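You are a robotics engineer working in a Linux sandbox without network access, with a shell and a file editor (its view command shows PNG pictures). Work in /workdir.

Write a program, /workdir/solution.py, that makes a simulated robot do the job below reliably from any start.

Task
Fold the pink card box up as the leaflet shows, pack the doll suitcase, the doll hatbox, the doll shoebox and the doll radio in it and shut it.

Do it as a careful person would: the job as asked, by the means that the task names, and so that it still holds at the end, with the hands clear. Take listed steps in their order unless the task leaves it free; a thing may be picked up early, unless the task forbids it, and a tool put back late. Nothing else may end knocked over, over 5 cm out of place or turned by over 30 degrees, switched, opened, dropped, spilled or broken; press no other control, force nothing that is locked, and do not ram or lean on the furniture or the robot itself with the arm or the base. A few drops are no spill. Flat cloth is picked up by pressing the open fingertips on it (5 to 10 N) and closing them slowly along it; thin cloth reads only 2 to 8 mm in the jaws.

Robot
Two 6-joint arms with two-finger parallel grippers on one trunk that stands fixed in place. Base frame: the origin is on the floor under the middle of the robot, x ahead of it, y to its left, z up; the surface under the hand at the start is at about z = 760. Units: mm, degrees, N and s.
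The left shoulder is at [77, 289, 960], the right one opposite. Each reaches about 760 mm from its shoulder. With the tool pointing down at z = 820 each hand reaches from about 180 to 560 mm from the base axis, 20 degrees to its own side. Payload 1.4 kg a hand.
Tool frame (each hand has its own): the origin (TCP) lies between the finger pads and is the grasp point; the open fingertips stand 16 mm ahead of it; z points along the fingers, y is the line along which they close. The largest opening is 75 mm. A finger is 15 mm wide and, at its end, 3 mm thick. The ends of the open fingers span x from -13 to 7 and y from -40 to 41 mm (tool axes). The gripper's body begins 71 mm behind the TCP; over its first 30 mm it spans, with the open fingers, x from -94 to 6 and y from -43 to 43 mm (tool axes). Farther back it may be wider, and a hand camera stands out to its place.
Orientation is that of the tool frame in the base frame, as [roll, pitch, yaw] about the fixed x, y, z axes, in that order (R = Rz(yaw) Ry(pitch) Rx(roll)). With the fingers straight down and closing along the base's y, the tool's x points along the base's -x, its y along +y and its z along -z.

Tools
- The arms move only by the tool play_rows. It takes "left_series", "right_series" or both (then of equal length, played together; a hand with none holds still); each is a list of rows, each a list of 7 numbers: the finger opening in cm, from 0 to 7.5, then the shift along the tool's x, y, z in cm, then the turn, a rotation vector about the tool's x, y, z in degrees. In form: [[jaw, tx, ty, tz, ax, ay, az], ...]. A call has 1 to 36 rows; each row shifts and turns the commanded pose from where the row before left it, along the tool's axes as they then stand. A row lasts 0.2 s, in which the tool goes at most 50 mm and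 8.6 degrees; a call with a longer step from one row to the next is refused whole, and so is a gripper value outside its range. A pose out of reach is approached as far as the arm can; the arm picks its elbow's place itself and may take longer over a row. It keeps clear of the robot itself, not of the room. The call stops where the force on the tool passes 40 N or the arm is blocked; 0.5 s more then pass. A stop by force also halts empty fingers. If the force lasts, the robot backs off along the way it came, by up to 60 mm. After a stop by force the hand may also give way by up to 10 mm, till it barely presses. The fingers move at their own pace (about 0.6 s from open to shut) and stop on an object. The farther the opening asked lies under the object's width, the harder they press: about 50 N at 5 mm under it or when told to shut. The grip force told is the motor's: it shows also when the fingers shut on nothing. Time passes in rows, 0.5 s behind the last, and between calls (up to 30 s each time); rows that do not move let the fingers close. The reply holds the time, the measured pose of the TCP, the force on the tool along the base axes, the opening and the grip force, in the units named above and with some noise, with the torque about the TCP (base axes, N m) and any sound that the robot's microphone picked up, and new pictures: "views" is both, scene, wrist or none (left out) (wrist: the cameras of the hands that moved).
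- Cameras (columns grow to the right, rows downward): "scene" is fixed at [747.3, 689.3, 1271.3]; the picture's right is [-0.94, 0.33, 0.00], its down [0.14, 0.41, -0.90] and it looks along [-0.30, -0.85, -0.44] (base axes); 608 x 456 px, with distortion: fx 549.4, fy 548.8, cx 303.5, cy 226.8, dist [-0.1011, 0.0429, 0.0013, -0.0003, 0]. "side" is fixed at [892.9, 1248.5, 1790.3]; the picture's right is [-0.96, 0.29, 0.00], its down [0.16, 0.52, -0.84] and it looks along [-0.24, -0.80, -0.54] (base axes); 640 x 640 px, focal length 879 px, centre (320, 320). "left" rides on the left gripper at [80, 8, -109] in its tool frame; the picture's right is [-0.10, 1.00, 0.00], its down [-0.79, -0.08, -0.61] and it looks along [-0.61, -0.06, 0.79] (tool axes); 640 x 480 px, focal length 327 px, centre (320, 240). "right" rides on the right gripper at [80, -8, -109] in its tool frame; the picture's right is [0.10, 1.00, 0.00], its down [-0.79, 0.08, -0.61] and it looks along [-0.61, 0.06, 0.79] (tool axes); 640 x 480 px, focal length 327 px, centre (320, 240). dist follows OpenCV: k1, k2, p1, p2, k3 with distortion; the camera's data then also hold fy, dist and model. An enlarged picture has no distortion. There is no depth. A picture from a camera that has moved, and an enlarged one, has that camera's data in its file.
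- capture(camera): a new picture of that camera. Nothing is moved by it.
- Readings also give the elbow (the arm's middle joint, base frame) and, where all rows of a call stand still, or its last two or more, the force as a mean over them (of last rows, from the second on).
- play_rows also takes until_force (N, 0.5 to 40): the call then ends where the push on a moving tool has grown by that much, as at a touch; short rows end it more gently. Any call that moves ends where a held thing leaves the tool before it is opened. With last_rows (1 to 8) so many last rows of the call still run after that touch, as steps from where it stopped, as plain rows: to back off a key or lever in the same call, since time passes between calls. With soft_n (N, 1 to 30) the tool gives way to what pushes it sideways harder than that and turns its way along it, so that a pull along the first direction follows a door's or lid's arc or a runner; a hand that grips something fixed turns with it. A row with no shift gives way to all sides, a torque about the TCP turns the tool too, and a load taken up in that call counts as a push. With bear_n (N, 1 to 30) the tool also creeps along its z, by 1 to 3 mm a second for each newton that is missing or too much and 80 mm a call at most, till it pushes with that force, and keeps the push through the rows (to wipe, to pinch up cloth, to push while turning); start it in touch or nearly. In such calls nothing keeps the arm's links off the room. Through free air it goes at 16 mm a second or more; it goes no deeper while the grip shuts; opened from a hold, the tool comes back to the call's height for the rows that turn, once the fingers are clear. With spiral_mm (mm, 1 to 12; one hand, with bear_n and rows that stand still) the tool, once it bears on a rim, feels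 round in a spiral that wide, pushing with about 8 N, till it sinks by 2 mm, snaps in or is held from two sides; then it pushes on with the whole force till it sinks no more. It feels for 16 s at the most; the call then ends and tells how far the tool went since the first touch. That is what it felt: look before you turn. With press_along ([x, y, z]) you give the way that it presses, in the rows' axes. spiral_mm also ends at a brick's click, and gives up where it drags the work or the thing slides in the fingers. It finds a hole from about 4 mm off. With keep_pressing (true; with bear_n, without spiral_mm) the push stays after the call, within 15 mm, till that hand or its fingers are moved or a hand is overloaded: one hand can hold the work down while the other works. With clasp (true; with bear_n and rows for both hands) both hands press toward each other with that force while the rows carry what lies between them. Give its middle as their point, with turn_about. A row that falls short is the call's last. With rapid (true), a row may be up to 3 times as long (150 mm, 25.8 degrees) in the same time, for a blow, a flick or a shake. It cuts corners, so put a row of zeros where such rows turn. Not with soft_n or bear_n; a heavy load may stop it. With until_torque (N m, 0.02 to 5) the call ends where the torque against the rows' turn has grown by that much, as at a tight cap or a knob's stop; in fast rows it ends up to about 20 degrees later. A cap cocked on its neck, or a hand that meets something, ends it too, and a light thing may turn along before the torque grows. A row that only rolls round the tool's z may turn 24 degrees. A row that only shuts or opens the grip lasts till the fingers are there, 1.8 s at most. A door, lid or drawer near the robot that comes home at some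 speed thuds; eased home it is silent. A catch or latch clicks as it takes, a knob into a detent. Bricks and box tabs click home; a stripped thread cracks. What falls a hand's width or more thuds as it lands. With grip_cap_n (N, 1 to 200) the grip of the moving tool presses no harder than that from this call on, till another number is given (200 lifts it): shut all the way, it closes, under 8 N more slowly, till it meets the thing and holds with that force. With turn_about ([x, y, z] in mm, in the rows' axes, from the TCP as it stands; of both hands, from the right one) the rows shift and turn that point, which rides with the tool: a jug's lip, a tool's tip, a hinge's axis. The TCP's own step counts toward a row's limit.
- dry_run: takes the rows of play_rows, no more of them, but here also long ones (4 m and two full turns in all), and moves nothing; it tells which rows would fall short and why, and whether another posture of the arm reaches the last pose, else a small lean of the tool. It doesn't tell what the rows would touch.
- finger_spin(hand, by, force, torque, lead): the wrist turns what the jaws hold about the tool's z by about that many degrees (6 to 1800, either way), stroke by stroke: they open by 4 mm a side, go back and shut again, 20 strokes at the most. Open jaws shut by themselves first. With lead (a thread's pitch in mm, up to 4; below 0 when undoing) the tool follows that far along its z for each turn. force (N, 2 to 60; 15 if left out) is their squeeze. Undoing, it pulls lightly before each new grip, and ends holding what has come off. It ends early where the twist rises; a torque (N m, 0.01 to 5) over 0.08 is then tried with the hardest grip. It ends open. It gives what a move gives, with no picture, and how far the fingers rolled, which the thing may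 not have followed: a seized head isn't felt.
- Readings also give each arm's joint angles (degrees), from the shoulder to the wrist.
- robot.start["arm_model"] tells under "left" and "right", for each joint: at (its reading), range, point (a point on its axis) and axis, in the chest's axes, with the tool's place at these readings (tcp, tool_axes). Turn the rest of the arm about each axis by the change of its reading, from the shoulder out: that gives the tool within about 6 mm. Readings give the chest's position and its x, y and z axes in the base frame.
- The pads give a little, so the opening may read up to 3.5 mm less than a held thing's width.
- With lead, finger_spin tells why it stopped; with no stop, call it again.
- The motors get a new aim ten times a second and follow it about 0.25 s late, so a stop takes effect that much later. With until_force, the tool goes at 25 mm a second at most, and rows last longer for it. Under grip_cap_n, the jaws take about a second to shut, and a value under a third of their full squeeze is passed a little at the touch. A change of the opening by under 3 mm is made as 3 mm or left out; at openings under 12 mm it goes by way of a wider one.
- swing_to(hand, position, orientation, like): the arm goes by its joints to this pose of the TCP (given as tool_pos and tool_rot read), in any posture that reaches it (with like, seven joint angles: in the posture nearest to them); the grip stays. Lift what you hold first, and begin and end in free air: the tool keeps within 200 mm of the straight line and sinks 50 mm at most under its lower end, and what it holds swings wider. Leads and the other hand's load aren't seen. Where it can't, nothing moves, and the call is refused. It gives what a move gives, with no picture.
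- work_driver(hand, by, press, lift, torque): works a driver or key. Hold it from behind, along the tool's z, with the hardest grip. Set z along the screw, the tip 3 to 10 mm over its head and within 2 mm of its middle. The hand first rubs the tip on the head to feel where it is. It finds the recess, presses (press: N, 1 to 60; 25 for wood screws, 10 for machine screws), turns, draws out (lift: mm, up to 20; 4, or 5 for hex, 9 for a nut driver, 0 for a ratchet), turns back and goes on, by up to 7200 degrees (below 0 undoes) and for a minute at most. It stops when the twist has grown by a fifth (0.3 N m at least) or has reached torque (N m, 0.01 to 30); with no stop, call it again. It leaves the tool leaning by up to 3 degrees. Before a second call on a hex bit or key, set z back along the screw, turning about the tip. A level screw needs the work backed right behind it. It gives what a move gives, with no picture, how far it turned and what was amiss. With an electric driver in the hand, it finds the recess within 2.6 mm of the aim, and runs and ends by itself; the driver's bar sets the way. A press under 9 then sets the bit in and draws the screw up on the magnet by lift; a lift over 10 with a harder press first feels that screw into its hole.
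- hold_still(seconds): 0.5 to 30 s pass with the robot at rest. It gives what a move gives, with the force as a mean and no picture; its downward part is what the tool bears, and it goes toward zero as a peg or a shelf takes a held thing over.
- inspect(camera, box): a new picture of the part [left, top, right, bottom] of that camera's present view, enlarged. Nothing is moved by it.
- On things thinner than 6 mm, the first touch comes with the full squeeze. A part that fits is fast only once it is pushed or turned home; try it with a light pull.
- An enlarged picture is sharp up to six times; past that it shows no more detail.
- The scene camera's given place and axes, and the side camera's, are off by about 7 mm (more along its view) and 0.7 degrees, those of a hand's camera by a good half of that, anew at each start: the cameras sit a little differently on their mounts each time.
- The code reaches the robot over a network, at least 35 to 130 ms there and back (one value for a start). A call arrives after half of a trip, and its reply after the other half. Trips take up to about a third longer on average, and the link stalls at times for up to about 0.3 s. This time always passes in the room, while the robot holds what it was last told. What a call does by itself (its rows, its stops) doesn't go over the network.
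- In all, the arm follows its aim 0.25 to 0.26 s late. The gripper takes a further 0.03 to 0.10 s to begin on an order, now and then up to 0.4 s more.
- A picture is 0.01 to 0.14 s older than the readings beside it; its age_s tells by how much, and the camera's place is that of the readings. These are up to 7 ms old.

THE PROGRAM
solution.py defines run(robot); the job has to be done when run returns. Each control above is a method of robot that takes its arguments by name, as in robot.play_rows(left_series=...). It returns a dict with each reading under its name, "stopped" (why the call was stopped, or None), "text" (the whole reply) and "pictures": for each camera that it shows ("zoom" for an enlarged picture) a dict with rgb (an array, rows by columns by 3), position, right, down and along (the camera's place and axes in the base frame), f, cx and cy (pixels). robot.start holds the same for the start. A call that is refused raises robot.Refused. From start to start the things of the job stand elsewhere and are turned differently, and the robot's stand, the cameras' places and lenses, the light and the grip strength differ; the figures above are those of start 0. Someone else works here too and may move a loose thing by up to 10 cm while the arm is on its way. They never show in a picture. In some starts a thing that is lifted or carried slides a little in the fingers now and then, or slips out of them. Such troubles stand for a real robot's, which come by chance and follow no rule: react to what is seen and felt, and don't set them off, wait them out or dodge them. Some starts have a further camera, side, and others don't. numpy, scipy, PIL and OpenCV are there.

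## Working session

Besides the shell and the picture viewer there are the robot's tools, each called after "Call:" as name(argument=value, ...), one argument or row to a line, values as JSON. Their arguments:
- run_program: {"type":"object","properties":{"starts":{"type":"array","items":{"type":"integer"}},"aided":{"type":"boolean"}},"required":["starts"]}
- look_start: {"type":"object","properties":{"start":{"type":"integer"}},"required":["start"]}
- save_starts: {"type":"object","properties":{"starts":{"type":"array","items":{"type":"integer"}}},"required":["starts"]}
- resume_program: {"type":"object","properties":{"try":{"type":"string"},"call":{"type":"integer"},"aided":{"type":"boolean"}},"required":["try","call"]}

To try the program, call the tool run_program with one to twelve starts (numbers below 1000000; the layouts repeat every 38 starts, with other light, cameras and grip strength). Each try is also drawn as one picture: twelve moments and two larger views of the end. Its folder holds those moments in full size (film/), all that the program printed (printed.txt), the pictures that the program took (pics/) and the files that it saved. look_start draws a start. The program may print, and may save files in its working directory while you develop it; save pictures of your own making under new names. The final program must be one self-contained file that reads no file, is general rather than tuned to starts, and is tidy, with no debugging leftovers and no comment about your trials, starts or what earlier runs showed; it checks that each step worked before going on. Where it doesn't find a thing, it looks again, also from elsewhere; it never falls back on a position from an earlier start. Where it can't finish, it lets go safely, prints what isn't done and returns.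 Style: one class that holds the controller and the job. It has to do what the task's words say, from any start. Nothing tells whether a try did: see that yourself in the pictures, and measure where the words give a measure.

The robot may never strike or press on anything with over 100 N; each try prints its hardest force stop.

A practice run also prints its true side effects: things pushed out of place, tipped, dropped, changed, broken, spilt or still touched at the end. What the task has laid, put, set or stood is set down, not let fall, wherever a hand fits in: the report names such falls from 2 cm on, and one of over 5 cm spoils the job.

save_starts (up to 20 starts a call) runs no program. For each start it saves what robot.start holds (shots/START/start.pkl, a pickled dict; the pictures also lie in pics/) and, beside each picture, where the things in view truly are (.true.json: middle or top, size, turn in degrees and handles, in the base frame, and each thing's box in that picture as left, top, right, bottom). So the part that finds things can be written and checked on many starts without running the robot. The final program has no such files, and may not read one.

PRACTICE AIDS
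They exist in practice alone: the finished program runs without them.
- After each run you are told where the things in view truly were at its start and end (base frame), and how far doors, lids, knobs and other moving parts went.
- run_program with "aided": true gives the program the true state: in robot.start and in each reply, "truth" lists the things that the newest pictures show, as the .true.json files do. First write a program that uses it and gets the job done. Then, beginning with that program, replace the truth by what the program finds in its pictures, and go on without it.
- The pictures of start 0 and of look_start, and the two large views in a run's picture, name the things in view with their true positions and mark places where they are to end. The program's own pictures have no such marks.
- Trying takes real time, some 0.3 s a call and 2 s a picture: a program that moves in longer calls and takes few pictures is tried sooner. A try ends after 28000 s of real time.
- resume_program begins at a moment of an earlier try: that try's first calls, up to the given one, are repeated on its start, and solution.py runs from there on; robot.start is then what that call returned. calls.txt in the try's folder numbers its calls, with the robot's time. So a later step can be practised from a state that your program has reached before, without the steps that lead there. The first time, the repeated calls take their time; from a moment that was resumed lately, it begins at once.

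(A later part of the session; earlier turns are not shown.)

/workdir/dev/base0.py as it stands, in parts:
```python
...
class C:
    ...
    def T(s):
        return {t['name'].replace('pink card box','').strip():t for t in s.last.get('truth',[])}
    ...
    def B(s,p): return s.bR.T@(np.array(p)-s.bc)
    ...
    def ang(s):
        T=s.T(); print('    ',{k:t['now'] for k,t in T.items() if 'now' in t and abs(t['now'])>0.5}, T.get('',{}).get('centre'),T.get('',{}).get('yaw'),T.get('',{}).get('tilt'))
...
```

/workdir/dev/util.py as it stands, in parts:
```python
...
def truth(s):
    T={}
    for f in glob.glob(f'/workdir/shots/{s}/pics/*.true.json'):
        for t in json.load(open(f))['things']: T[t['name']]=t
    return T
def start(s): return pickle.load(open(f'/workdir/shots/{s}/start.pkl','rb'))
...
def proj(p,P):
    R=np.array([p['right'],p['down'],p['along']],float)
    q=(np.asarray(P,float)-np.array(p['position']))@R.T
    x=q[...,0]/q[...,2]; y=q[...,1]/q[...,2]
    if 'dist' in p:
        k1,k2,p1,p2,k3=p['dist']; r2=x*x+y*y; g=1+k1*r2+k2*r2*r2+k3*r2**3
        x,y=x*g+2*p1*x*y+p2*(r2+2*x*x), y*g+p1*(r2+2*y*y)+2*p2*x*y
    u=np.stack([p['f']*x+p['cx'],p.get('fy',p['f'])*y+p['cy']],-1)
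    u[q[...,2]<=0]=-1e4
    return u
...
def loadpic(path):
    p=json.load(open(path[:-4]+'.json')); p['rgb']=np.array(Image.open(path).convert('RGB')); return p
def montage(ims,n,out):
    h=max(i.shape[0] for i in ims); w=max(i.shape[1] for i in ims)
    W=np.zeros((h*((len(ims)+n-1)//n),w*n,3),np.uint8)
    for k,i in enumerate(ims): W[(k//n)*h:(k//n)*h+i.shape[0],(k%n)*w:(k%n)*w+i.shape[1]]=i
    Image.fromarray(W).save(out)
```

View /workdir/m1.png

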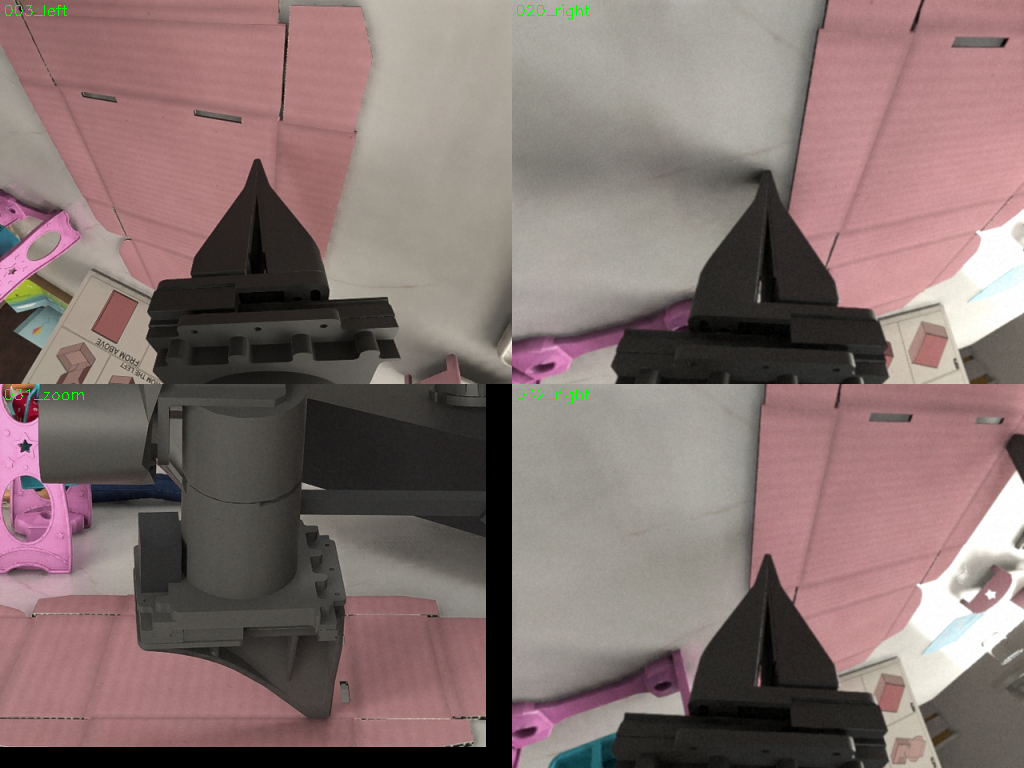

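```bash
cd /workdir/dev; cat > vis.py <<'EOF'
import numpy as np, cv2
from scipy.spatial.transform import Rotation as Rot
def rv(v): return cv2.Rodrigues(np.radians(np.asarray(v,float)))[0]
def vr(R): return np.degrees(Rot.from_matrix(R).as_rotvec())
def Rz(a): return rv([0,0,a])
def _m(poly): return [(-x,y) for x,y in poly][::-1]
def _sym(half): return half+_m(half)
# name: parent, pivot, axis, outline (counter-clockwise), indices of the outline's cut edges
PANELS={'base':(None,(0,0),(1,0),_sym([(96.5,-71.5),(96.5,71.5)]),[]),
 'front':('base',(0,-71.5),(-1,0),_sym([(98,-119.5),(98,-71.5)]),[0,2]),
 'top':('front',(0,-119.5),(-1,0),_sym([(93.5,-126.4),(93.5,-119.5)]),[]),
 'inner':('top',(0,-126.4),(-1,0),_sym([(90.4,-172.9),(93.5,-126.4)]),[0,2,3]),
 'back':('base',(0,71.5),(1,0),_sym([(96.3,71.5),(96.3,119.5)]),[0,2]),
 'lid':('back',(0,119.5),(1,0),_sym([(92,119.5),(92,253.2)]),[]),
 'flap':('lid',(0,253.2),(1,0),_sym([(87,253.2),(75.3,293.5)]),[0,1,2])}
for _s,_g in (('R',1),('L',-1)):
    for _n,_p,_pv,_ax,_o,_c in (
      ('side','base',(96.5,0),(0,-1),[(96.5,-68.3),(144.6,-68.3),(144.6,68.3),(96.5,68.3)],[1]),
      ('ear','side'+_s,(0,-68.3),(-1,0),[(99.6,-68.3),(99.6,-128.3),(132.8,-128.3),(142.9,-108),(142.9,-68.3)],[0,1,2,3]),
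      ('bear','side'+_s,(0,68.3),(1,0),[(99.6,68.3),(142.9,68.3),(142.9,104),(132.8,124),(99.6,124)],[1,2,3,4]),
      ('wing','lid',(92,0),(0,-1),[(92,125),(99,126),(107,131),(115.5,141),(124,153),(132,170),(132,231.4),(92,247)],[1,2,3,4,5,6])):
        if _g<0: _o=_m(_o); _c=[(len(_o)-2-i)%len(_o) for i in _c]; _ax=(_ax[0],-_ax[1])
        PANELS[_n+_s]=(_p,(_pv[0]*_g,_pv[1]),_ax,_o,_c)
NAMES=list(PANELS)
def frames(ang):
    F={}
    for n,(par,pv,ax,_,_) in PANELS.items():
        if par is None: F[n]=(np.eye(3),np.zeros(3)); continue
        R,t=F[par]; Q=rv(np.array([*ax,0])*ang.get(n,0)); c=np.array([*pv,1.5])
        F[n]=(R@Q,R@(c-Q@c)+t)
    return F
def samples(step=4):
    S=[]
    for k,(n,(_,_,_,o,cut)) in enumerate(PANELS.items()):
        segs=[(o[i],o[(i+1)%len(o)]) for i in cut]
        if n=='base':
            for x0,x1 in ((34.5,71.1),(-71.1,-34.5)):
                q=[(x0,-67.5),(x0,-62.8),(x1,-62.8),(x1,-67.5)]; segs+=[(q[i],q[(i+1)%4]) for i in range(4)]
        if n=='inner':
            segs=segs[:2]+[((a,y),(b,y)) for a,b,y in ((-90.4,-71,-172.9),(-68,-38,-175.7),(-35,35,-172.9),(38,68,-175.7),(71,90.4,-172.9))]
        for j,(a,b) in enumerate(segs):
            a=np.array(a,float); b=np.array(b,float); L=np.linalg.norm(b-a); d=(b-a)/L; m=max(1,int(L/step))
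            for u in (np.arange(m)+.5)/m: S.append([k,*(a+(b-a)*u),d[1],-d[0],k*100+j])
    return np.array(S)
SAMP=samples()
def project(pic,Q):
    x=Q[...,0]/np.maximum(Q[...,2],1); y=Q[...,1]/np.maximum(Q[...,2],1)
    if 'dist' in pic:
        k1,k2,p1,p2,k3=pic['dist']; r2=np.minimum(x*x+y*y,1.5); g=1+k1*r2+k2*r2*r2+k3*r2**3
        x,y=x*g+2*p1*x*y+p2*(r2+2*x*x), y*g+p1*(r2+2*y*y)+2*p2*x*y
    return np.stack([pic['f']*x+pic['cx'],pic.get('fy',pic['f'])*y+pic['cy']],-1)
def cam_of(pic):
    R=np.array([pic['right'],pic['down'],pic['along']],float).T; U,_,V=np.linalg.svd(R)
    return U@V,np.array(pic['position'],float)
def hits(F,eye,P,own=None,upto=.995):
    out=np.zeros(len(P),bool)
    for k,n in enumerate(NAMES):
        R,t=F[n]; e=R.T@(eye-t); Q=(P-t)@R; d=Q-e
        u=(1.5-e[2])/np.where(abs(d[:,2])<1e-9,1e-9,d[:,2]); X=e[:2]+u[:,None]*d[:,:2]
        o=np.array(PANELS[n][3],float); E=np.roll(o,-1,0)-o
        ins=((E[:,0]*(X[:,None,1]-o[:,1])-E[:,1]*(X[:,None,0]-o[:,0]))>=0).all(1)&(u>0)&(u<upto)
        if own is not None: ins&=own!=k
        out|=ins
    return out
def place(F,k,L):
    R=np.array([F[n][0] for n in NAMES])[k]; t=np.array([F[n][1] for n in NAMES])[k]
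    return np.einsum('nij,nj->ni',R,L)+t
def prep(pic):
    if 'chroma' not in pic:
        im=pic['rgb'].astype(np.float32); im=cv2.GaussianBlur(im,(0,0),.6)
        pic['chroma']=im[...,0]-im[...,1]; pic['im']=im
    return pic
def measure(pic,R,c,ang,reach,use=None,mask=None):
    """R,c: the camera in the box frame"""
    prep(pic); F=frames(ang); S=SAMP
    if use is not None: S=S[np.isin(S[:,0],[NAMES.index(n) for n in use])]
    k=S[:,0].astype(int)
    Rk=np.array([F[n][0] for n in NAMES])[k]
    mid=place(F,k,np.c_[S[:,1:3],np.full(len(S),1.5)]); view=c-mid; view/=np.linalg.norm(view,axis=1)[:,None]
    face=(Rk[:,:,2]*view).sum(1)
    L=np.c_[S[:,1:3],np.where(face>0,3.,0.)]; P=place(F,k,L)
    out=np.einsum('nij,nj->ni',Rk[:,:,:2],S[:,3:5]); tan=np.cross(Rk[:,:,2],out)
    pr=lambda X:project(pic,(X-c)@R)
    u=pr(P); tt=pr(P+tan)-u; oo=pr(P+out)-u
    n=np.c_[tt[:,1],-tt[:,0]]/(np.linalg.norm(tt,axis=1)[:,None]+1e-9); n*=np.sign((n*oo).sum(1))[:,None]
    H,W=pic['chroma'].shape
    ok=(abs(face)>.2)&(((P-c)@R)[:,2]>30)&(u>3).all(1)&(u<[W-4,H-4]).all(1)
    ok&=~hits(F,c,P-2*out,k)&~hits(F,c,P,k)
    cutw=((pr(P-Rk[:,:,2]*np.sign(face)[:,None]*3)-u)*n).sum(1)
    ok&=(cutw>1.5)|~hits(F,c,P+2.5*out,k,9)|(k==0)
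    if mask is not None: ok&=mask[np.clip(u[:,1],0,H-1).astype(int),np.clip(u[:,0],0,W-1).astype(int)]==0
    k,L,u,n,tt,seg=k[ok],L[ok],u[ok],n[ok],tt[ok],S[ok,5]
    if len(k)==0: return None
    s=np.arange(-reach-4,reach+4.01,.5)
    G=(u[:,None]+s[None,:,None]*n[:,None]).astype(np.float32); t=np.c_[-n[:,1],n[:,0]].astype(np.float32)
    def look(img):
        return sum(cv2.remap(img,G[...,0]+j*t[:,:1],G[...,1]+j*t[:,1:],cv2.INTER_LINEAR,borderMode=cv2.BORDER_REPLICATE) for j in (-1,0,1))/3
    C=look(pic['chroma']); I=look(pic['im'])
    g=(C[:,6:-10]-C[:,10:-6]); inner=C[:,2:-14]; red=I[:,2:-14,0]
    outer=np.minimum(C[:,11:-5],C[:,13:-3])
    good=(inner>.14*red)&(inner>14)&(outer<.72*inner)
    if mask is not None: good&=look(mask.astype(np.float32))[:,12:-4]<.1
    sc=np.where(good,g/np.maximum(inner,1),0)
    peak=(sc>=np.roll(sc,1,1))&(sc>np.roll(sc,-1,1))&(sc>.16); peak[:,[0,-1]]=False
    w=np.where(peak,np.minimum(sc,.4)*np.exp(-.5*(s[8:-8]/(.8*reach))**2),0)
    j=w.argmax(1); i=np.arange(len(j)); f=w[i,j]>0; j=np.clip(j,1,g.shape[1]-2)
    a,b,d=g[i,j-1],g[i,j],g[i,j+1]; off=s[8:-8][j]+.5*np.clip(.5*(a-d)/np.minimum(a-2*b+d,-1e-6),-1,1)
    return dict(k=k[f],L=L[f],n=n[f],u=(u+off[:,None]*n)[f],off=off[f],seg=seg[f],tried=len(k))
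def fit_cam(pic,R,c,ang,reaches=(30,20,12,6,3,3),sig=(15,4),mask=None):
    R0,c0=R,c; x=np.zeros(6); F=frames(ang)
    cam=lambda x:(rv(x[3:])@R0,c0+x[:3])
    Pi=np.diag(1/np.repeat(sig,3)**2.)
    for reach in reaches:
        m=measure(pic,*cam(x),ang,reach,mask=mask)
        if m is None or len(m['k'])<10: return None
        P=place(F,m['k'],m['L'])
        def res(x):
            R,c=cam(x); return ((project(pic,(P-c)@R)-m['u'])*m['n']).sum(1)
        for it in range(4):
            r=res(x); J=np.array([(res(x+np.eye(6)[i]*1e-2)-r)/1e-2 for i in range(6)]).T
            sc=max(.5,reach/(3+2*it)); w=1/(1+(r/sc)**2)**2/sc**2
            Hs=(J.T*w)@J*.25
            x=x-np.linalg.solve(Hs+Pi,(J.T*w)@r*.25+Pi@x)
    r=res(x); m['r']=r
    return cam(x),Hs,m
def overlay(pic,R,c,ang,m=None,sc=1):
    im=cv2.resize(np.ascontiguousarray(pic['rgb']),None,fx=sc,fy=sc,interpolation=cv2.INTER_CUBIC); F=frames(ang)
    for n in NAMES:
        o=np.array(PANELS[n][3],float); Q,t=F[n]
        z=3 if (Q.T@(c-t))[2]>1.5 else 0
        o=np.concatenate([np.linspace(a,b,8) for a,b in zip(o,np.roll(o,-1,0))])
        X=(np.c_[o,np.full(len(o),z)]@Q.T+t-c)@R
        if X[:,2].min()>5: cv2.polylines(im,[np.int32(((project(pic,X)+.5)*sc-.5)*16)],True,(0,255,255),1,cv2.LINE_AA,4)
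    if m is not None:
        for u,r in zip(m['u'],m['r']): cv2.circle(im,tuple(np.int32((u+.5)*sc)),1,(0,255,0) if abs(r)<1 else (255,0,0),-1)
    return im
EOF
cat > t3.py <<'EOF'
from util import loadpic,glob,montage
from vis import *
np.set_printoptions(precision=1,suppress=True,linewidth=200)
ims=[]
for run,bc,yaw in (('005_start10',[468,-182,760],-91),('008_start25',[397,-119,760],-125),('007_start5',[416,-180,760],-61)):
  for f in sorted(glob.glob(f'/workdir/runs/{run}/pics/*.png')):
    if run[:3]=='007' and 'zoom' in f: continue
    p=loadpic(f); R,c=cam_of(p); B=Rz(yaw); R=B.T@R; c=B.T@(c-bc)
    o=fit_cam(p,R,c,{})
    if o is None: print(f[-13:],'none'); continue
    (R2,c2),Hs,m=o
    print(f[-13:],c2-c,vr(R2@R.T),m['tried'],(abs(m['r'])<1).sum(),round(np.median(abs(m['r'])),2))
    if any(k in f for k in ('001_right','008_right','003_left','020_right','032_right')): ims.append(overlay(p,R2,c2,{},m))
montage(ims[:6],3,'/workdir/m1.png')
EOF
python3 t3.py
```

```text
/000_left.png [-7.7 -9.4 -8.8] [ 2.9  3.  -2.9] 88 84 0.1
000_right.png [ 2.6 -4.3 -2.2] [1.5 3.2 0.6] 444 317 0.15
000_scene.png [13.1  1.6  7.2] [0.5 0.1 0. ] 440 345 0.14
/000_side.png [ 2.9  3.4 12.9] [0.  0.1 0.1] 440 355 0.1
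001_right.png [ 6.  -3.8 -3.3] [2.8 3.  0.7] 385 282 0.18
005_right.png [ 6.9 -3.5 -3.9] [2.7 3.1 0.6] 381 272 0.17
/007_zoom.png [15.6  0.3  2.8] [ 0.5  0.4 -0. ] 132 113 0.11
008_right.png [ 3.1 -3.4 -3.6] [1.5 3.1 0.4] 274 222 0.18
/009_zoom.png [16.3  0.2  3.3] [ 0.6  0.4 -0. ] 113 106 0.15
012_right.png [ -2.8 -10.3  -2.6] [4.  1.6 0.4] 379 141 0.62
/013_zoom.png [15.9 -0.1  2.8] [ 0.6  0.4 -0. ] 132 121 0.15
014_right.png [ 3.  -3.6 -3.5] [1.4 3.1 0.4] 274 219 0.18
/015_zoom.png [16.9  0.1  4.1] [ 0.6  0.4 -0. ] 113 106 0.15
018_right.png [ 6.2 -3.  -3.4] [2.6 3.1 0.9] 378 299 0.18
/019_zoom.png [15.9  0.1  2.5] [ 0.6  0.4 -0. ] 132 123 0.12
020_right.png [ 2.8 -3.3 -3. ] [1.5 3.  0.4] 273 208 0.2
/021_zoom.png [16.7 -0.8  3.4] [ 0.6  0.4 -0.1] 113 106 0.11
/000_left.png [ 6.5 -7.9 14.5] [-0.6  2.1 -0.8] 226 223 0.11
000_right.png [  1.7 -14.2  -5.8] [ 2.   1.4 -0.9] 441 369 0.16
000_scene.png [-18.4  -4.1  12. ] [-0.7  0.1 -0. ] 437 375 0.12
/000_side.png [-5.7 -2.5  0.4] [ 0.3 -0.1  0.2] 440 329 0.1
/003_left.png [ 0.4 -7.5 11.7] [-0.1  3.  -1. ] 376 212 0.17
020_right.png [ 1.  -7.2 -1.2] [ 1.7 -0.3 -1.2] 250 128 0.21
/031_zoom.png [-16.1  -3.5  11. ] [-0.6  0.1 -0.1] 195 127 0.19
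032_right.png [-0.9 -8.  -2.2] [ 1.6 -0.1 -0.8] 301 182 0.19
/000_left.png [ 2.3 -7.8 -4.4] [ 0.5 -0.1  0.6] 86 85 0.08
000_right.png [ 6.7  5.4 -0.4] [-1.9  0.1 -1.6] 424 343 0.16
000_scene.png [ 0.6  7.6 -0.3] [-0.2  0.5  0.2] 440 386 0.11
/000_side.png [-9.  -0.9  2.2] [ 0.3 -0.   0.6] 428 375 0.1
018_right.png [ 6.4  3.6 -0.5] [-1.5  1.2 -1.3] 225 223 0.13
```

View /workdir/m1.png

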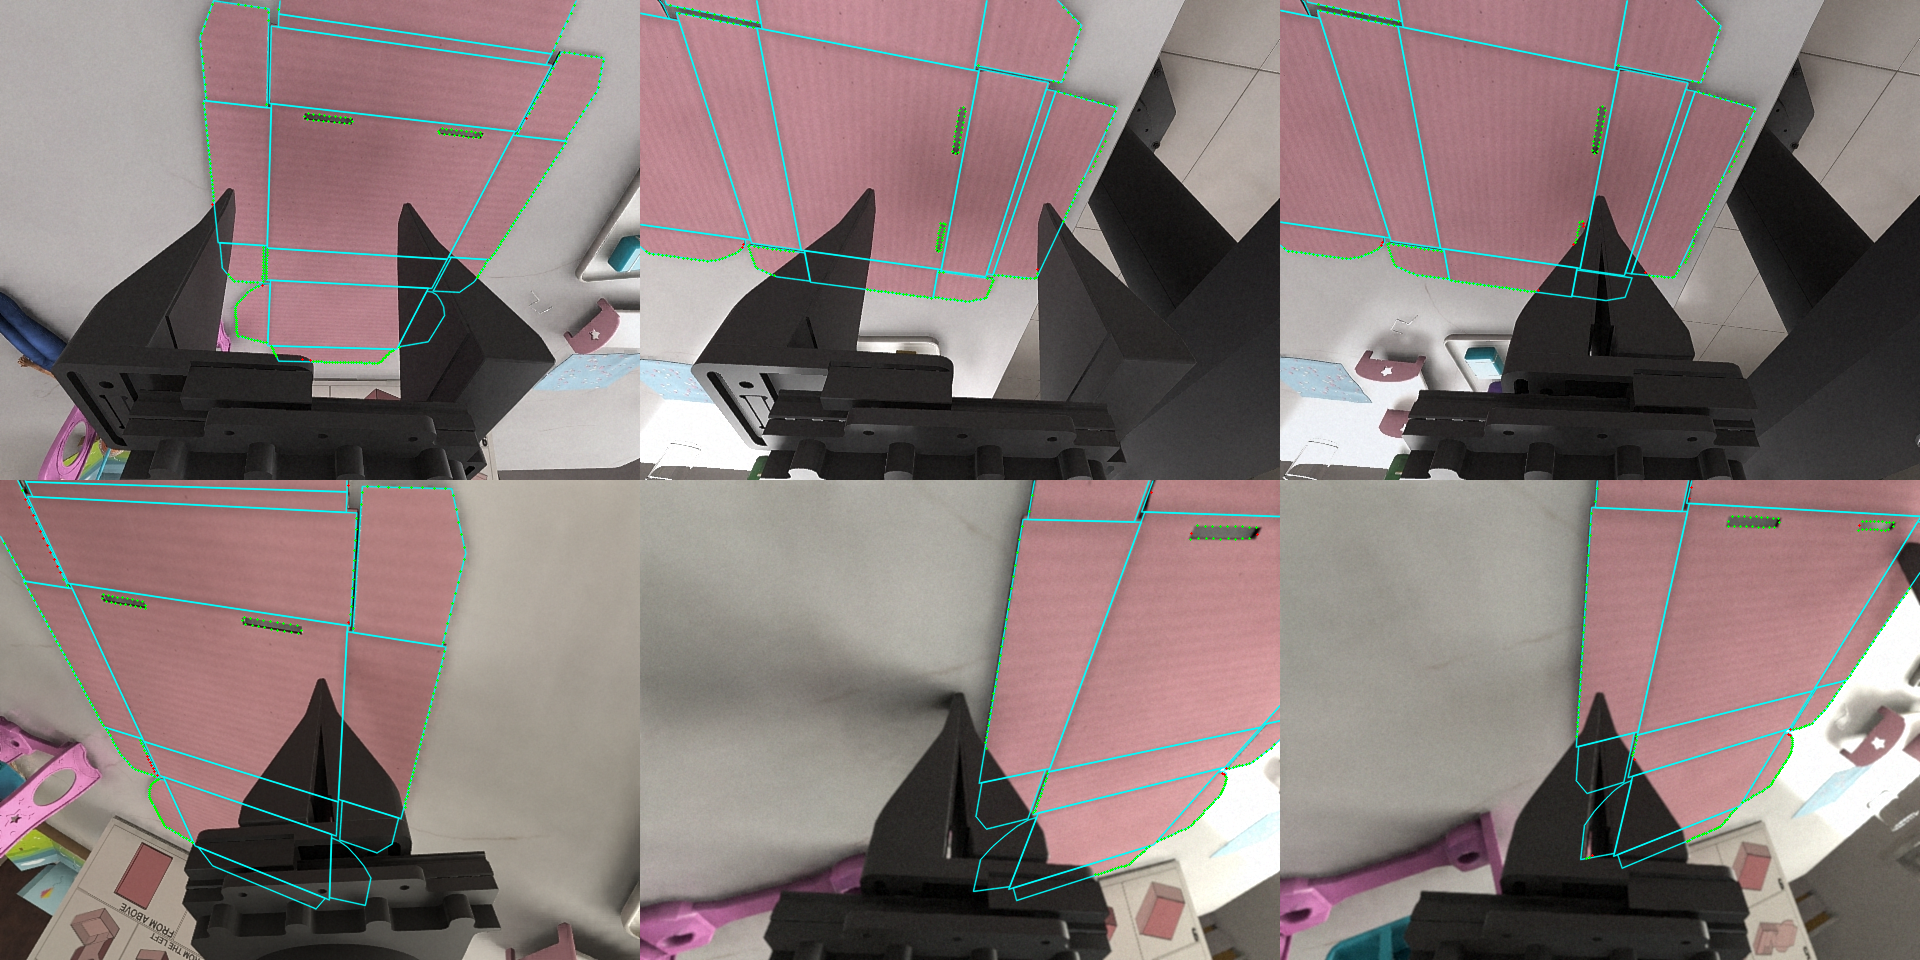

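```bash
cd /workdir/dev; cat > t4.py <<'EOF'
from util import loadpic,glob,montage,truth,start
from vis import *
np.set_printoptions(precision=1,suppress=True,linewidth=200)
def calib(s,cam):
    b=truth(s)['pink card box']; bc=np.array([*b['centre'][:2],760.]); B=Rz(b['yaw'])
    p=start(s)['pictures'][cam]; R,c=cam_of(p)
    (R2,c2),Hs,m=fit_cam(p,B.T@R,B.T@(c-bc),{},reaches=(12,6,3,3),sig=(7,.7))
    return p,B@R2,B@c2+bc
def wire(im,p,R,c,lo,hi,T=(np.eye(3),np.zeros(3)),col=(0,255,0),sc=1):
    V=np.array([[x,y,z] for x in (lo[0],hi[0]) for y in (lo[1],hi[1]) for z in (lo[2],hi[2])],float)@T[0].T+T[1]
    for i in range(8):
        for j in (1,2,4):
            if not i&j:
                X=(np.linspace(V[i],V[i|j],20)-c)@R; X=X[X[:,2]>100]
                if len(X)>1: cv2.polylines(im,[np.int32(project(p,X)*sc*16)],False,col,1,cv2.LINE_AA,4)
if __name__=='__main__':
  ims=[]
  for s,cam in ((1,'scene'),(3,'scene'),(5,'scene'),(16,'scene'),(27,'scene'),(0,'side')):
    p,R,c=calib(s,cam); im=(255*(p['rgb']/255.)**.6).astype(np.uint8)
    wire(im,p,R,c,(-100,-450,843),(100,450,893))
    wire(im,p,R,c,(25,265,893),(95,335,960)); wire(im,p,R,c,(25,-335,893),(95,-265,960))
    ims.append(im)
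  montage(ims,3,'/workdir/m1.png')
EOF
python3 t4.py
```

```text
(no output)
```

View /workdir/m1.png

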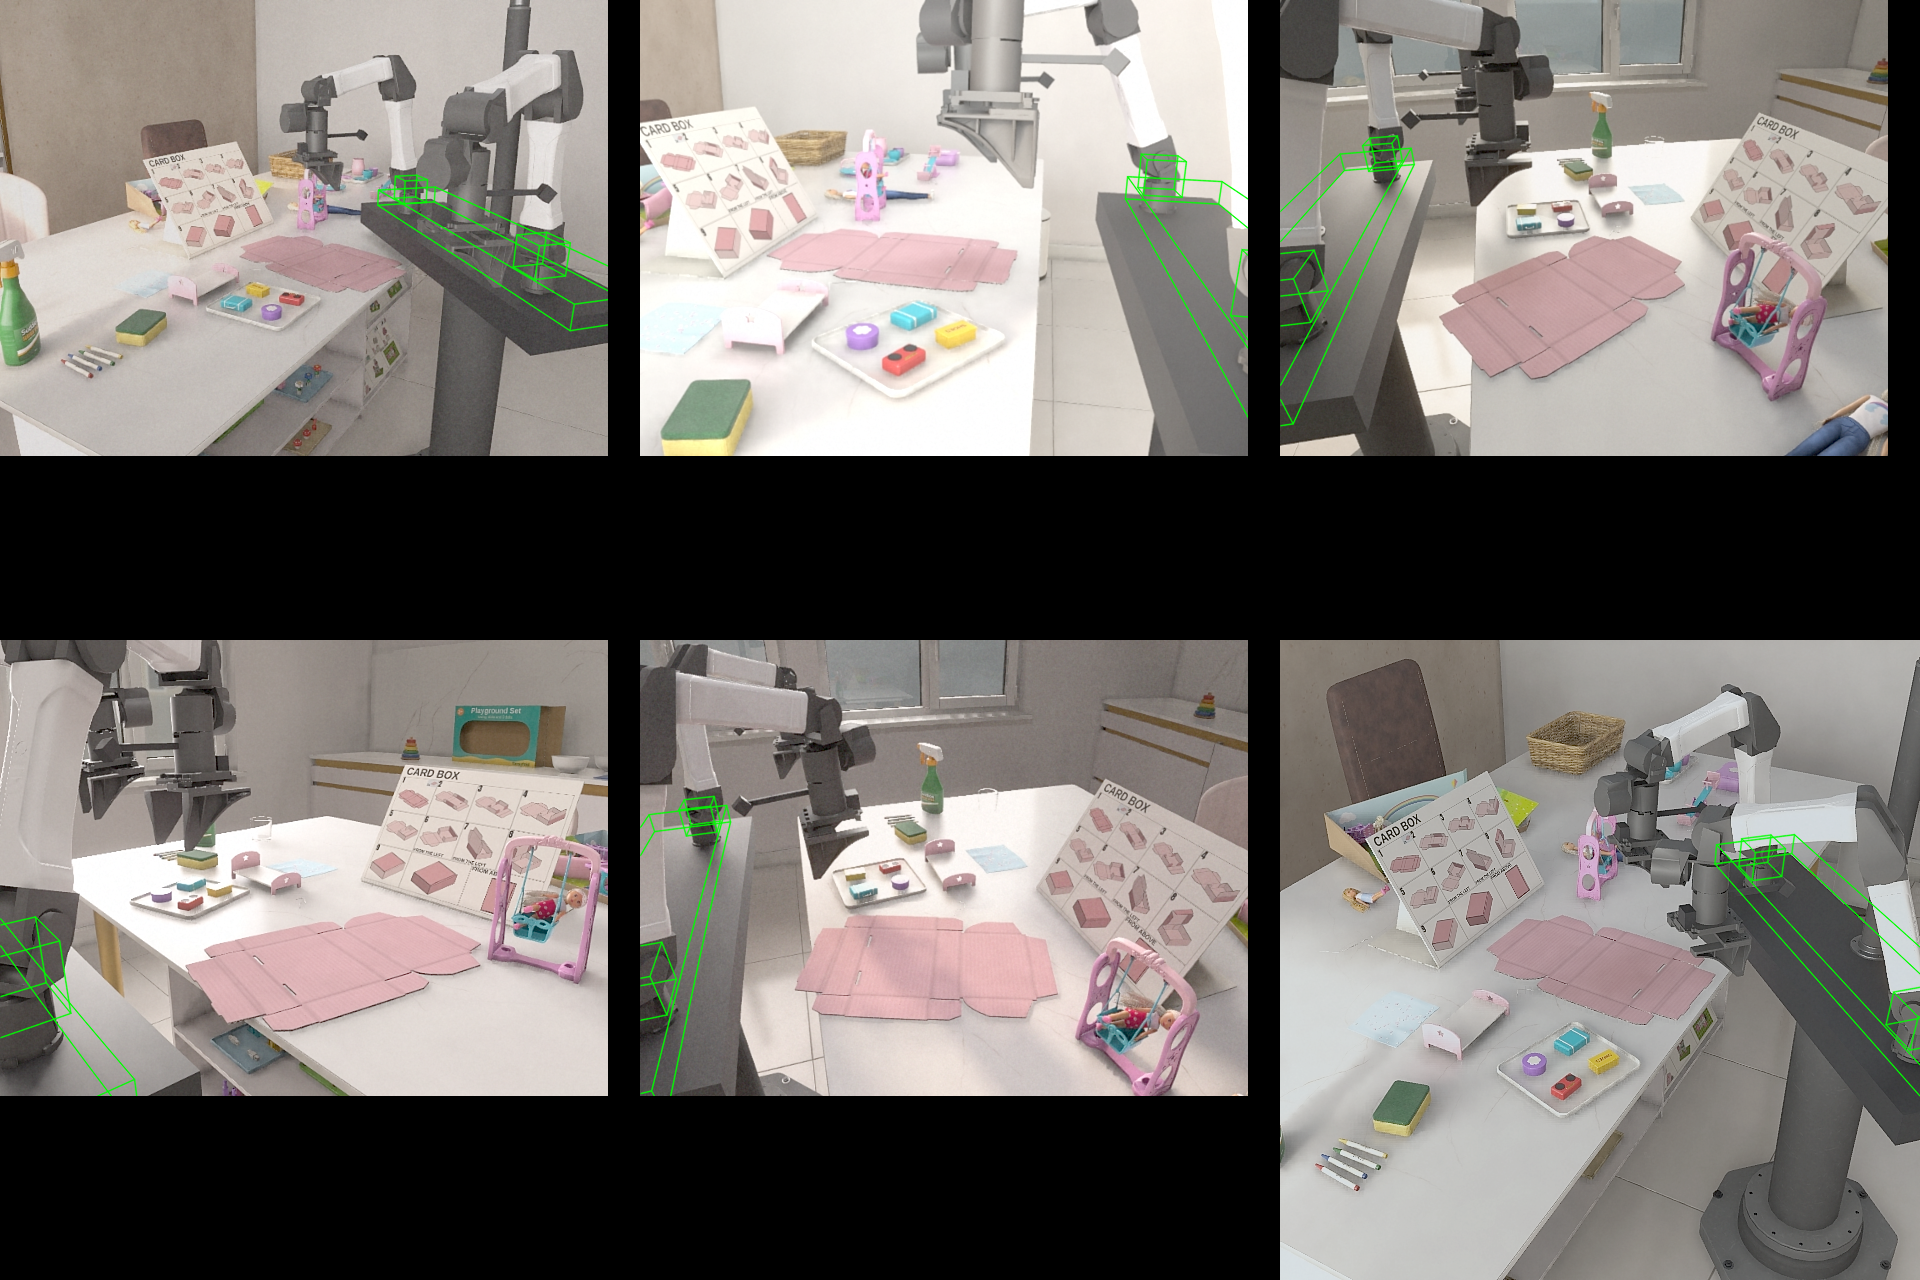

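```bash
cd /workdir/dev; cat > t5.py <<'EOF'
from t4 import *
from scipy.optimize import least_squares
def tri(obs):
    C=[(calib(s,cam),u) for s,cam,u in obs]
    r=least_squares(lambda X:np.concatenate([project(p,((X-c)@R)[None])[0]-u for (p,R,c),u in C]),[150,0,870.]); return r.x,r.fun
print(tri([(5,'scene',(153,161)),(27,'scene',(111,177)),(1,'scene',(528,320)),(0,'side',(617,473))]))
print(tri([(1,'scene',(362,203)),(3,'scene',(457,194)),(0,'scene',(378,163))]))
print(tri([(1,'scene',(530,354)),(0,'side',(616,505))]))
EOF
python3 t5.py
cat > base1.py <<'EOF'
import json, pickle, time, numpy as np, cv2
from scipy.spatial.transform import Rotation as Rot
np.set_printoptions(precision=1,suppress=True,linewidth=200)
def rv(v): return cv2.Rodrigues(np.radians(np.asarray(v,float)))[0]
def vr(R): return np.degrees(Rot.from_matrix(R).as_rotvec())
def rpy(a): return Rot.from_euler('xyz',a,degrees=True).as_matrix()
def Rz(a): return rv([0,0,a])
DOWN=np.diag([-1.,1,-1])
SG={'left':1,'right':-1}
LIM=np.array([[-148,173],[-88,118],[2,175],[-88,88],[2,178],[-118,118.]])
JP=np.array([[60,0,919.],[80,0,960],[80,0,1224],[325,0,1284],[399,0,1284],[434,0,1284]])
def fk(h,q,full=False):
    sg=SG[h]; A=np.array([[0,0,-sg],[0,1,0],[0,1,0],[0,1,0],[0,0,sg],[-sg,0,0.]]); o=np.array([0,300.*sg,0])
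    R=np.eye(3); t=np.zeros(3); P=[];X=[];Rs=[]
    for i,a in enumerate(np.asarray(q)-[0,0,90,0,90,0]):
        P.append(R@JP[i]+t+o); X.append(R@A[i]); Q=rv(A[i]*a); t=R@(JP[i]-Q@JP[i])+t; R=R@Q; Rs.append(R)
    p=R@[565.3,0,1240]+t+o; Rt=R@np.array([[0,0,1],[0,1,0],[-1,0,0.]])
    return (p,Rt,np.array(P),np.array(X),Rs) if full else (p,Rt)
def jac(h,q,at=None):
    p,R,P,X,_=fk(h,q,True)
    if at is not None: p=p+R@at
    return np.c_[np.cross(X,p-P)/1000,X].T
def ik(h,p,R):
    sg=SG[h]
    W=np.array(p)-166.3*R[:,2]-44*R[:,0]-[60,300*sg,960]
    a=np.arctan2(W[1],W[0]); Rp=Rz(-np.degrees(a))@R; z=Rp[:,2]
    yaw=np.arcsin(np.clip(z[1],-1,1)); pit=np.arctan2(-z[2],z[0])
    r=np.hypot(W[0],W[1])-20-74*np.cos(pit); u=W[2]+74*np.sin(pit)
    d=np.hypot(r,u); L1,L2=264,252.24
    q3=193.76-np.degrees(np.arccos(np.clip((L1*L1+L2*L2-d*d)/(2*L1*L2),-1,1)))
    q2=90-np.degrees(np.arctan2(u,r)+np.arccos(np.clip((L1*L1+d*d-L2*L2)/(2*L1*d),-1,1)))
    q4=np.degrees(pit)-q2-(q3-90)
    R5=rv([0,np.degrees(pit),0])@Rz(np.degrees(yaw))@np.array([[0,0,1],[0,1,0],[-1,0,0.]])
    Q=R5.T@Rp; q6=np.degrees(np.arctan2(Q[1,0],Q[0,0]))
    q=np.array([-sg*np.degrees(a),q2,q3,q4,90+sg*np.degrees(yaw),-sg*q6])
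    return q, min(L1+L2-d,(q-LIM[:,0]).min(),(LIM[:,1]-q).min())
def Q(r,h): return np.array(r[h+'_joint angles'])[[0,1,3,4,5,6]]
class C:
    def __init__(s,robot):
        s.r=robot; s.last=robot.start; s.log=[]
        s.cmd={h:s.read(h) for h in SG}
        s.jaw={h:min(75,s.last[h+'_grip_width']) for h in SG}
    def read(s,h): return np.array(s.last[h+'_tool_pos'],float), rpy(s.last[h+'_tool_rot'])
    def note(s,r,h,tag=''):
        s.last=r; s.log.append(dict(r=r,h=h,cmd=dict(s.cmd),tag=tag))
        ex=[l for l in r['text'].split('\n') if not l.startswith(('t:','left_','right_','chest')) and 'joints allow' not in l]
        if ex: print('   !!',ex)
    def save(s): pickle.dump(s.log,open('log.pkl','wb'))
    def rows(s,h,way,jaw=None,v=30,w=7,n=None):
        out=[]
        if jaw is not None: s.jaw[h]=jaw
        for p,R in way:
            p0,R0=s.cmd[h]; p=np.array(p,float)
            a=vr(R0.T@R); m=n or max(1,int(np.ceil(max(np.linalg.norm(p-p0)/v,np.linalg.norm(a)/w))))
            for i in range(m): out.append([float(x) for x in (s.jaw[h]/10,*((R0@rv(a*i/m)).T@(p-p0)/m/10),*(a/m))])
            s.cmd[h]=(p,R)
        return out
    def play(s,h,rows,**k):
        for i in range(0,len(rows),36):
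            kk=k if i+36>=len(rows) else {}
            s.note(s.r.play_rows(**{h+'_series':rows[i:i+36]},**kk),h)
        return s.last
    def go(s,h,p,R=None,jaw=None,v=30,w=7,n=None,**k):
        if R is None: R=s.cmd[h][1]
        return s.play(h,s.rows(h,[(p,R)],jaw,v,w,n),**k)
    def jgo(s,h,q,jaw=None,**k):
        q0=ik(h,*s.cmd[h])[0]; m=int(np.ceil(abs(q-q0).max()/5))
        return s.play(h,s.rows(h,[fk(h,q0+(q-q0)*(i+1)/m) for i in range(m)],jaw,v=45,w=8),**k)
    def T(s): return {t['name'].replace('pink card box','').strip():t for t in s.last.get('truth',[])}
    def box(s):
        t=s.T()['']; s.bc=np.array([*t['centre'][:2],760.]); s.bR=Rz(t['yaw'])
    def W(s,*p): return s.bc+s.bR@np.array(p,float)
    def B(s,p): return s.bR.T@(np.array(p)-s.bc)
EOF
cat > e4.py <<'EOF'
def run(robot):
    c=C(robot); c.box(); rng=np.random.default_rng(1)
    park={'left':np.array([-30,5,100,70,90,0.]),'right':np.array([-10,0,95,70,90,0.])}
    for h in SG:
        p,R=fk(h,park[h]); c.cmd[h]=(p,R)
        c.note(robot.swing_to(hand=h,position=list(p),orientation=list(Rot.from_matrix(R).as_euler('xyz',degrees=True))),h)
    for h in ('right','left'):
        n=0; q0=ik(h,*c.cmd[h])[0]
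        for it in range(200000):
            p=c.W(rng.uniform(-150,150),rng.uniform(-120,120),rng.uniform(50,170))
            a=rng.uniform(0,360); R=rv(rng.uniform(0,55)*np.array([np.cos(a),np.sin(a),0]))@Rz(rng.uniform(-180,180))@DOWN
            q,m=ik(h,p,R)
            if m<6: continue
            ok=True
            for u in np.linspace(0,1,12):
                pp,RR,P,_,_=fk(h,q0+(q-q0)*u,True)
                pts=np.array([pp+RR@x for x in ([0,0,16],[95,0,-109],[-95,50,-70],[-95,-50,-70],[-80,0,-170],[-44,0,-240])])
                b=np.array([c.B(x) for x in pts])
                if pts[:,2].min()<785 or ((pts[:,0]<190)&(pts[:,2]<930)).any() or (((b[:,0]>190)|(b[:,1]>260))&(b[:,1]>-50)&(b[:,2]<250)).any(): ok=False;break
            if not ok: continue
            cam=p+R@[80,0,-109]; al=R@[-.61,0,.79]; up=R@[.79,0,.61]; d=al+.25*up
            if d[2]>-.45: continue
            g=c.B(cam+d*(763-cam[2])/d[2])
            if abs(g[0])>90 or not -110<g[1]<150: continue
            c.jgo(h,q,jaw=0 if n else 75,views='wrist'); q0=q; n+=1
            if n%5==0:
                q0=q+rng.choice([-1,1],6)*np.array([1,-0,0,2,2,2]); c.jgo(h,q0); q0=q; c.jgo(h,q,views='wrist')
            if n>=30: break
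        p,R=c.cmd[h]; c.jgo(h,q0-[0,20,0,0,0,0]); c.jgo(h,park[h])
    c.save()
EOF
cat base1.py e4.py > ../solution.py
```

```text
(array([164.5, 422.5, 856. ]), array([ 1.2, -0.1,  1.3,  0.8,  1.3,  1.1,  0.2, -1.8]))
(array([ 166.8, -420.1,  849.6]), array([-1. ,  3.3, -1.4,  2.9,  1.9, -5.9]))
(array([166.4, 440. , 801.6]), array([ 0.5,  0. , -0.4, -0. ]))
```

Call:
run_program(
  starts=[25,34],
  aided=true,
)

```text
start 25: the program ran to its end; ended at 180 s after 48 calls; force stops 0; side effects: none; picture: runs/009_start25/film.png
truly, at the start (base frame, mm): pink card box middle [397.0, -119.0, 761.0], turned -125.0 degrees; doll suitcase middle [655.0, 205.0, 773.0], turned 163.0 degrees; pink card box inside top [399.0, -120.0, 763.0], turned -125.0 degrees; doll hatbox middle [569.0, 235.0, 773.0], turned 159.0 degrees; doll shoebox middle [624.0, 125.0, 773.0], turned 152.0 degrees; doll radio middle [539.0, 158.0, 772.0], turned 165.0 degrees; pink card box inner wall middle [275.0, -32.0, 761.0], turned to 0.0 degrees (shut 90.0, open 0.0); pink card box wall top middle [297.0, -48.0, 761.0], turned to -0.0 degrees (shut 90.0, open 0.0); pink card box front wall middle [319.0, -64.0, 761.0], turned to -0.0 degrees (shut 90.0, open 0.0); pink card box right front ear middle [248.0, -161.0, 761.0], turned to -0.0 degrees (shut 90.0, open 0.0); pink card box right side middle [328.0, -217.0, 761.0], turned to 0.0 degrees (shut 90.0, open 0.0); pink card box left front ear middle [387.0, 36.0, 761.0], turned to -0.0 degrees (shut 90.0, open 0.0); pink card box left side middle [467.0, -20.0, 761.0], turned to 0.0 degrees (shut 90.0, open 0.0); pink card box back wall middle [476.0, -174.0, 761.0], turned to -0.0 degrees (shut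 90.0, open 0.0); pink card box right back ear middle [406.0, -272.0, 761.0], turned to 0.0 degrees (shut 90.0, open 0.0); small white tray middle [597.0, 180.0, 765.0], turned 159.0 degrees
truly, at the end (base frame, mm): pink card box middle [397.0, -119.0, 761.0], turned -125.0 degrees; doll suitcase middle [655.0, 205.0, 773.0], turned 163.0 degrees; pink card box inside top [399.0, -120.0, 763.0], turned -125.0 degrees; doll hatbox middle [569.0, 235.0, 773.0], turned 159.0 degrees; doll shoebox middle [624.0, 125.0, 773.0], turned 152.0 degrees; doll radio middle [539.0, 158.0, 772.0], turned 165.0 degrees; red dress doll right arm middle [353.0, -433.0, 876.0], turned to 45.5 degrees (shut 0.0, open 170.0); red dress doll right leg middle [345.0, -404.0, 858.0], turned to 66.0 degrees (shut 0.0, open 90.0); red dress doll middle [355.0, -438.0, 858.0], turned -141.0 degrees; red dress doll head middle [359.0, -458.0, 870.0], turned to 0.3 degrees (shut 0.0, open 50.0); toy swing middle [353.0, -424.0, 865.0], turned -125.0 degrees; red dress doll left leg middle [349.0, -403.0, 837.0], turned to 25.0 degrees (shut 0.0, open 90.0); red dress doll left arm middle [339.0, -444.0, 849.0], turned to 44.2 degrees (shut 0.0, open 170.0); swing seat middle [351.0, -413.0, 829.0], turned to 5.1 degrees (shut 0.0, open 45.0); pink card box right back ear middle [406.0, -272.0, 761.0], turned to 0.0 degrees (shut 90.0, open 0.0); pink card box right side middle [328.0, -217.0, 761.0], turned to 0.0 degrees (shut 90.0, open 0.0)
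truly, parts that move: pink card box inner wall turns from 90 (shut) to 0 (open) degrees: 0 at the start, 0 to 0 on the way, 0 at the end; pink card box wall top turns from 90 (shut) to 0 (open) degrees: -0 at the start, -0 to -0 on the way, -0 at the end; pink card box front wall turns from 90 (shut) to 0 (open) degrees: -0 at the start, -0 to -0 on the way, -0 at the end; pink card box right front ear turns from 90 (shut) to 0 (open) degrees: -0 at the start, -0 to -0 on the way, -0 at the end; pink card box right side turns from 90 (shut) to 0 (open) degrees: 0 at the start, 0 to 0 on the way, 0 at the end; pink card box left front ear turns from 90 (shut) to 0 (open) degrees: -0 at the start, -0 to -0 on the way, -0 at the end; pink card box left side turns from 90 (shut) to 0 (open) degrees: 0 at the start, 0 to 0 on the way, 0 at the end; pink card box back wall turns from 90 (shut) to 0 (open) degrees: -0 at the start, -0 to -0 on the way, -0 at the end

start 34: the program ran to its end; ended at 173 s after 51 calls; force stops 0; side effects: none; picture: runs/009_start34/film.png
truly, at the start (base frame, mm): pink card box middle [370.0, -38.0, 761.0], turned -139.0 degrees; doll suitcase middle [594.0, 218.0, 773.0], turned -151.0 degrees; pink card box inside top [371.0, -39.0, 763.0], turned -139.0 degrees; doll hatbox middle [512.0, 175.0, 773.0], turned -155.0 degrees; doll shoebox middle [631.0, 140.0, 773.0], turned -162.0 degrees; doll radio middle [547.0, 101.0, 772.0], turned -149.0 degrees; pink card box right side middle [279.0, -118.0, 761.0], turned to 0.0 degrees (shut 90.0, open 0.0); pink card box right back ear middle [342.0, -189.0, 761.0], turned to 0.0 degrees (shut 90.0, open 0.0); pink card box right front ear middle [215.0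, -44.0, 761.0], turned to -0.0 degrees (shut 90.0, open 0.0); pink card box left front ear middle [396.0, 115.0, 761.0], turned to -0.0 degrees (shut 90.0, open 0.0); pink card box back wall middle [433.0, -110.0, 761.0], turned to -0.0 degrees (shut 90.0, open 0.0); pink card box front wall middle [306.0, 34.0, 761.0], turned to -0.0 degrees (shut 90.0, open 0.0); pink card box inner wall middle [270.0, 75.0, 761.0], turned to -0.0 degrees (shut 90.0, open 0.0); pink card box wall top middle [288.0, 55.0, 761.0], turned to -0.0 degrees (shut 90.0, open 0.0); pink card box right lid wing middle [412.0, -253.0, 761.0], turned to 0.0 degrees (shut 90.0, open 0.0); pink card box lid middle [493.0, -178.0, 761.0], turned to -0.0 degrees (shut 90.0, open 0.0)
truly, at the end (base frame, mm): pink card box middle [370.0, -38.0, 761.0], turned -139.0 degrees; doll suitcase middle [594.0, 218.0, 773.0], turned -151.0 degrees; pink card box inside top [371.0, -39.0, 763.0], turned -139.0 degrees; doll hatbox middle [512.0, 175.0, 773.0], turned -155.0 degrees; doll shoebox middle [631.0, 140.0, 773.0], turned -162.0 degrees; doll radio middle [547.0, 101.0, 772.0], turned -149.0 degrees; red dress doll right arm middle [353.0, -433.0, 876.0], turned to 45.5 degrees (shut 0.0, open 170.0); red dress doll right leg middle [345.0, -404.0, 858.0], turned to 66.0 degrees (shut 0.0, open 90.0); red dress doll middle [355.0, -438.0, 858.0], turned -141.0 degrees; red dress doll head middle [359.0, -458.0, 870.0], turned to 0.3 degrees (shut 0.0, open 50.0); red dress doll left leg middle [349.0, -403.0, 837.0], turned to 25.0 degrees (shut 0.0, open 90.0); toy swing middle [353.0, -424.0, 865.0], turned -125.0 degrees; red dress doll left arm middle [339.0, -444.0, 849.0], turned to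 44.2 degrees (shut 0.0, open 170.0); swing seat middle [351.0, -413.0, 829.0], turned to 5.1 degrees (shut 0.0, open 45.0); pink card box right lid wing middle [412.0, -253.0, 761.0], turned to 0.0 degrees (shut 90.0, open 0.0); pink card box right back ear middle [342.0, -189.0, 761.0], turned to 0.0 degrees (shut 90.0, open 0.0)
truly, parts that move: pink card box right side turns from 90 (shut) to 0 (open) degrees: 0 at the start, 0 to 0 on the way, 0 at the end; pink card box right back ear turns from 90 (shut) to 0 (open) degrees: 0 at the start, 0 to 0 on the way, 0 at the end; pink card box right front ear turns from 90 (shut) to 0 (open) degrees: -0 at the start, -0 to -0 on the way, -0 at the end; pink card box left front ear turns from 90 (shut) to 0 (open) degrees: -0 at the start, -0 to -0 on the way, -0 at the end; pink card box back wall turns from 90 (shut) to 0 (open) degrees: -0 at the start, -0 to -0 on the way, -0 at the end; pink card box front wall turns from 90 (shut) to 0 (open) degrees: -0 at the start, -0 to -0 on the way, -0 at the end; pink card box inner wall turns from 90 (shut) to 0 (open) degrees: -0 at the start, -0 to -0 on the way, -0 at the end; pink card box wall top turns from 90 (shut) to 0 (open) degrees: -0 at the start, -0 to -0 on the way, -0 at the end
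```

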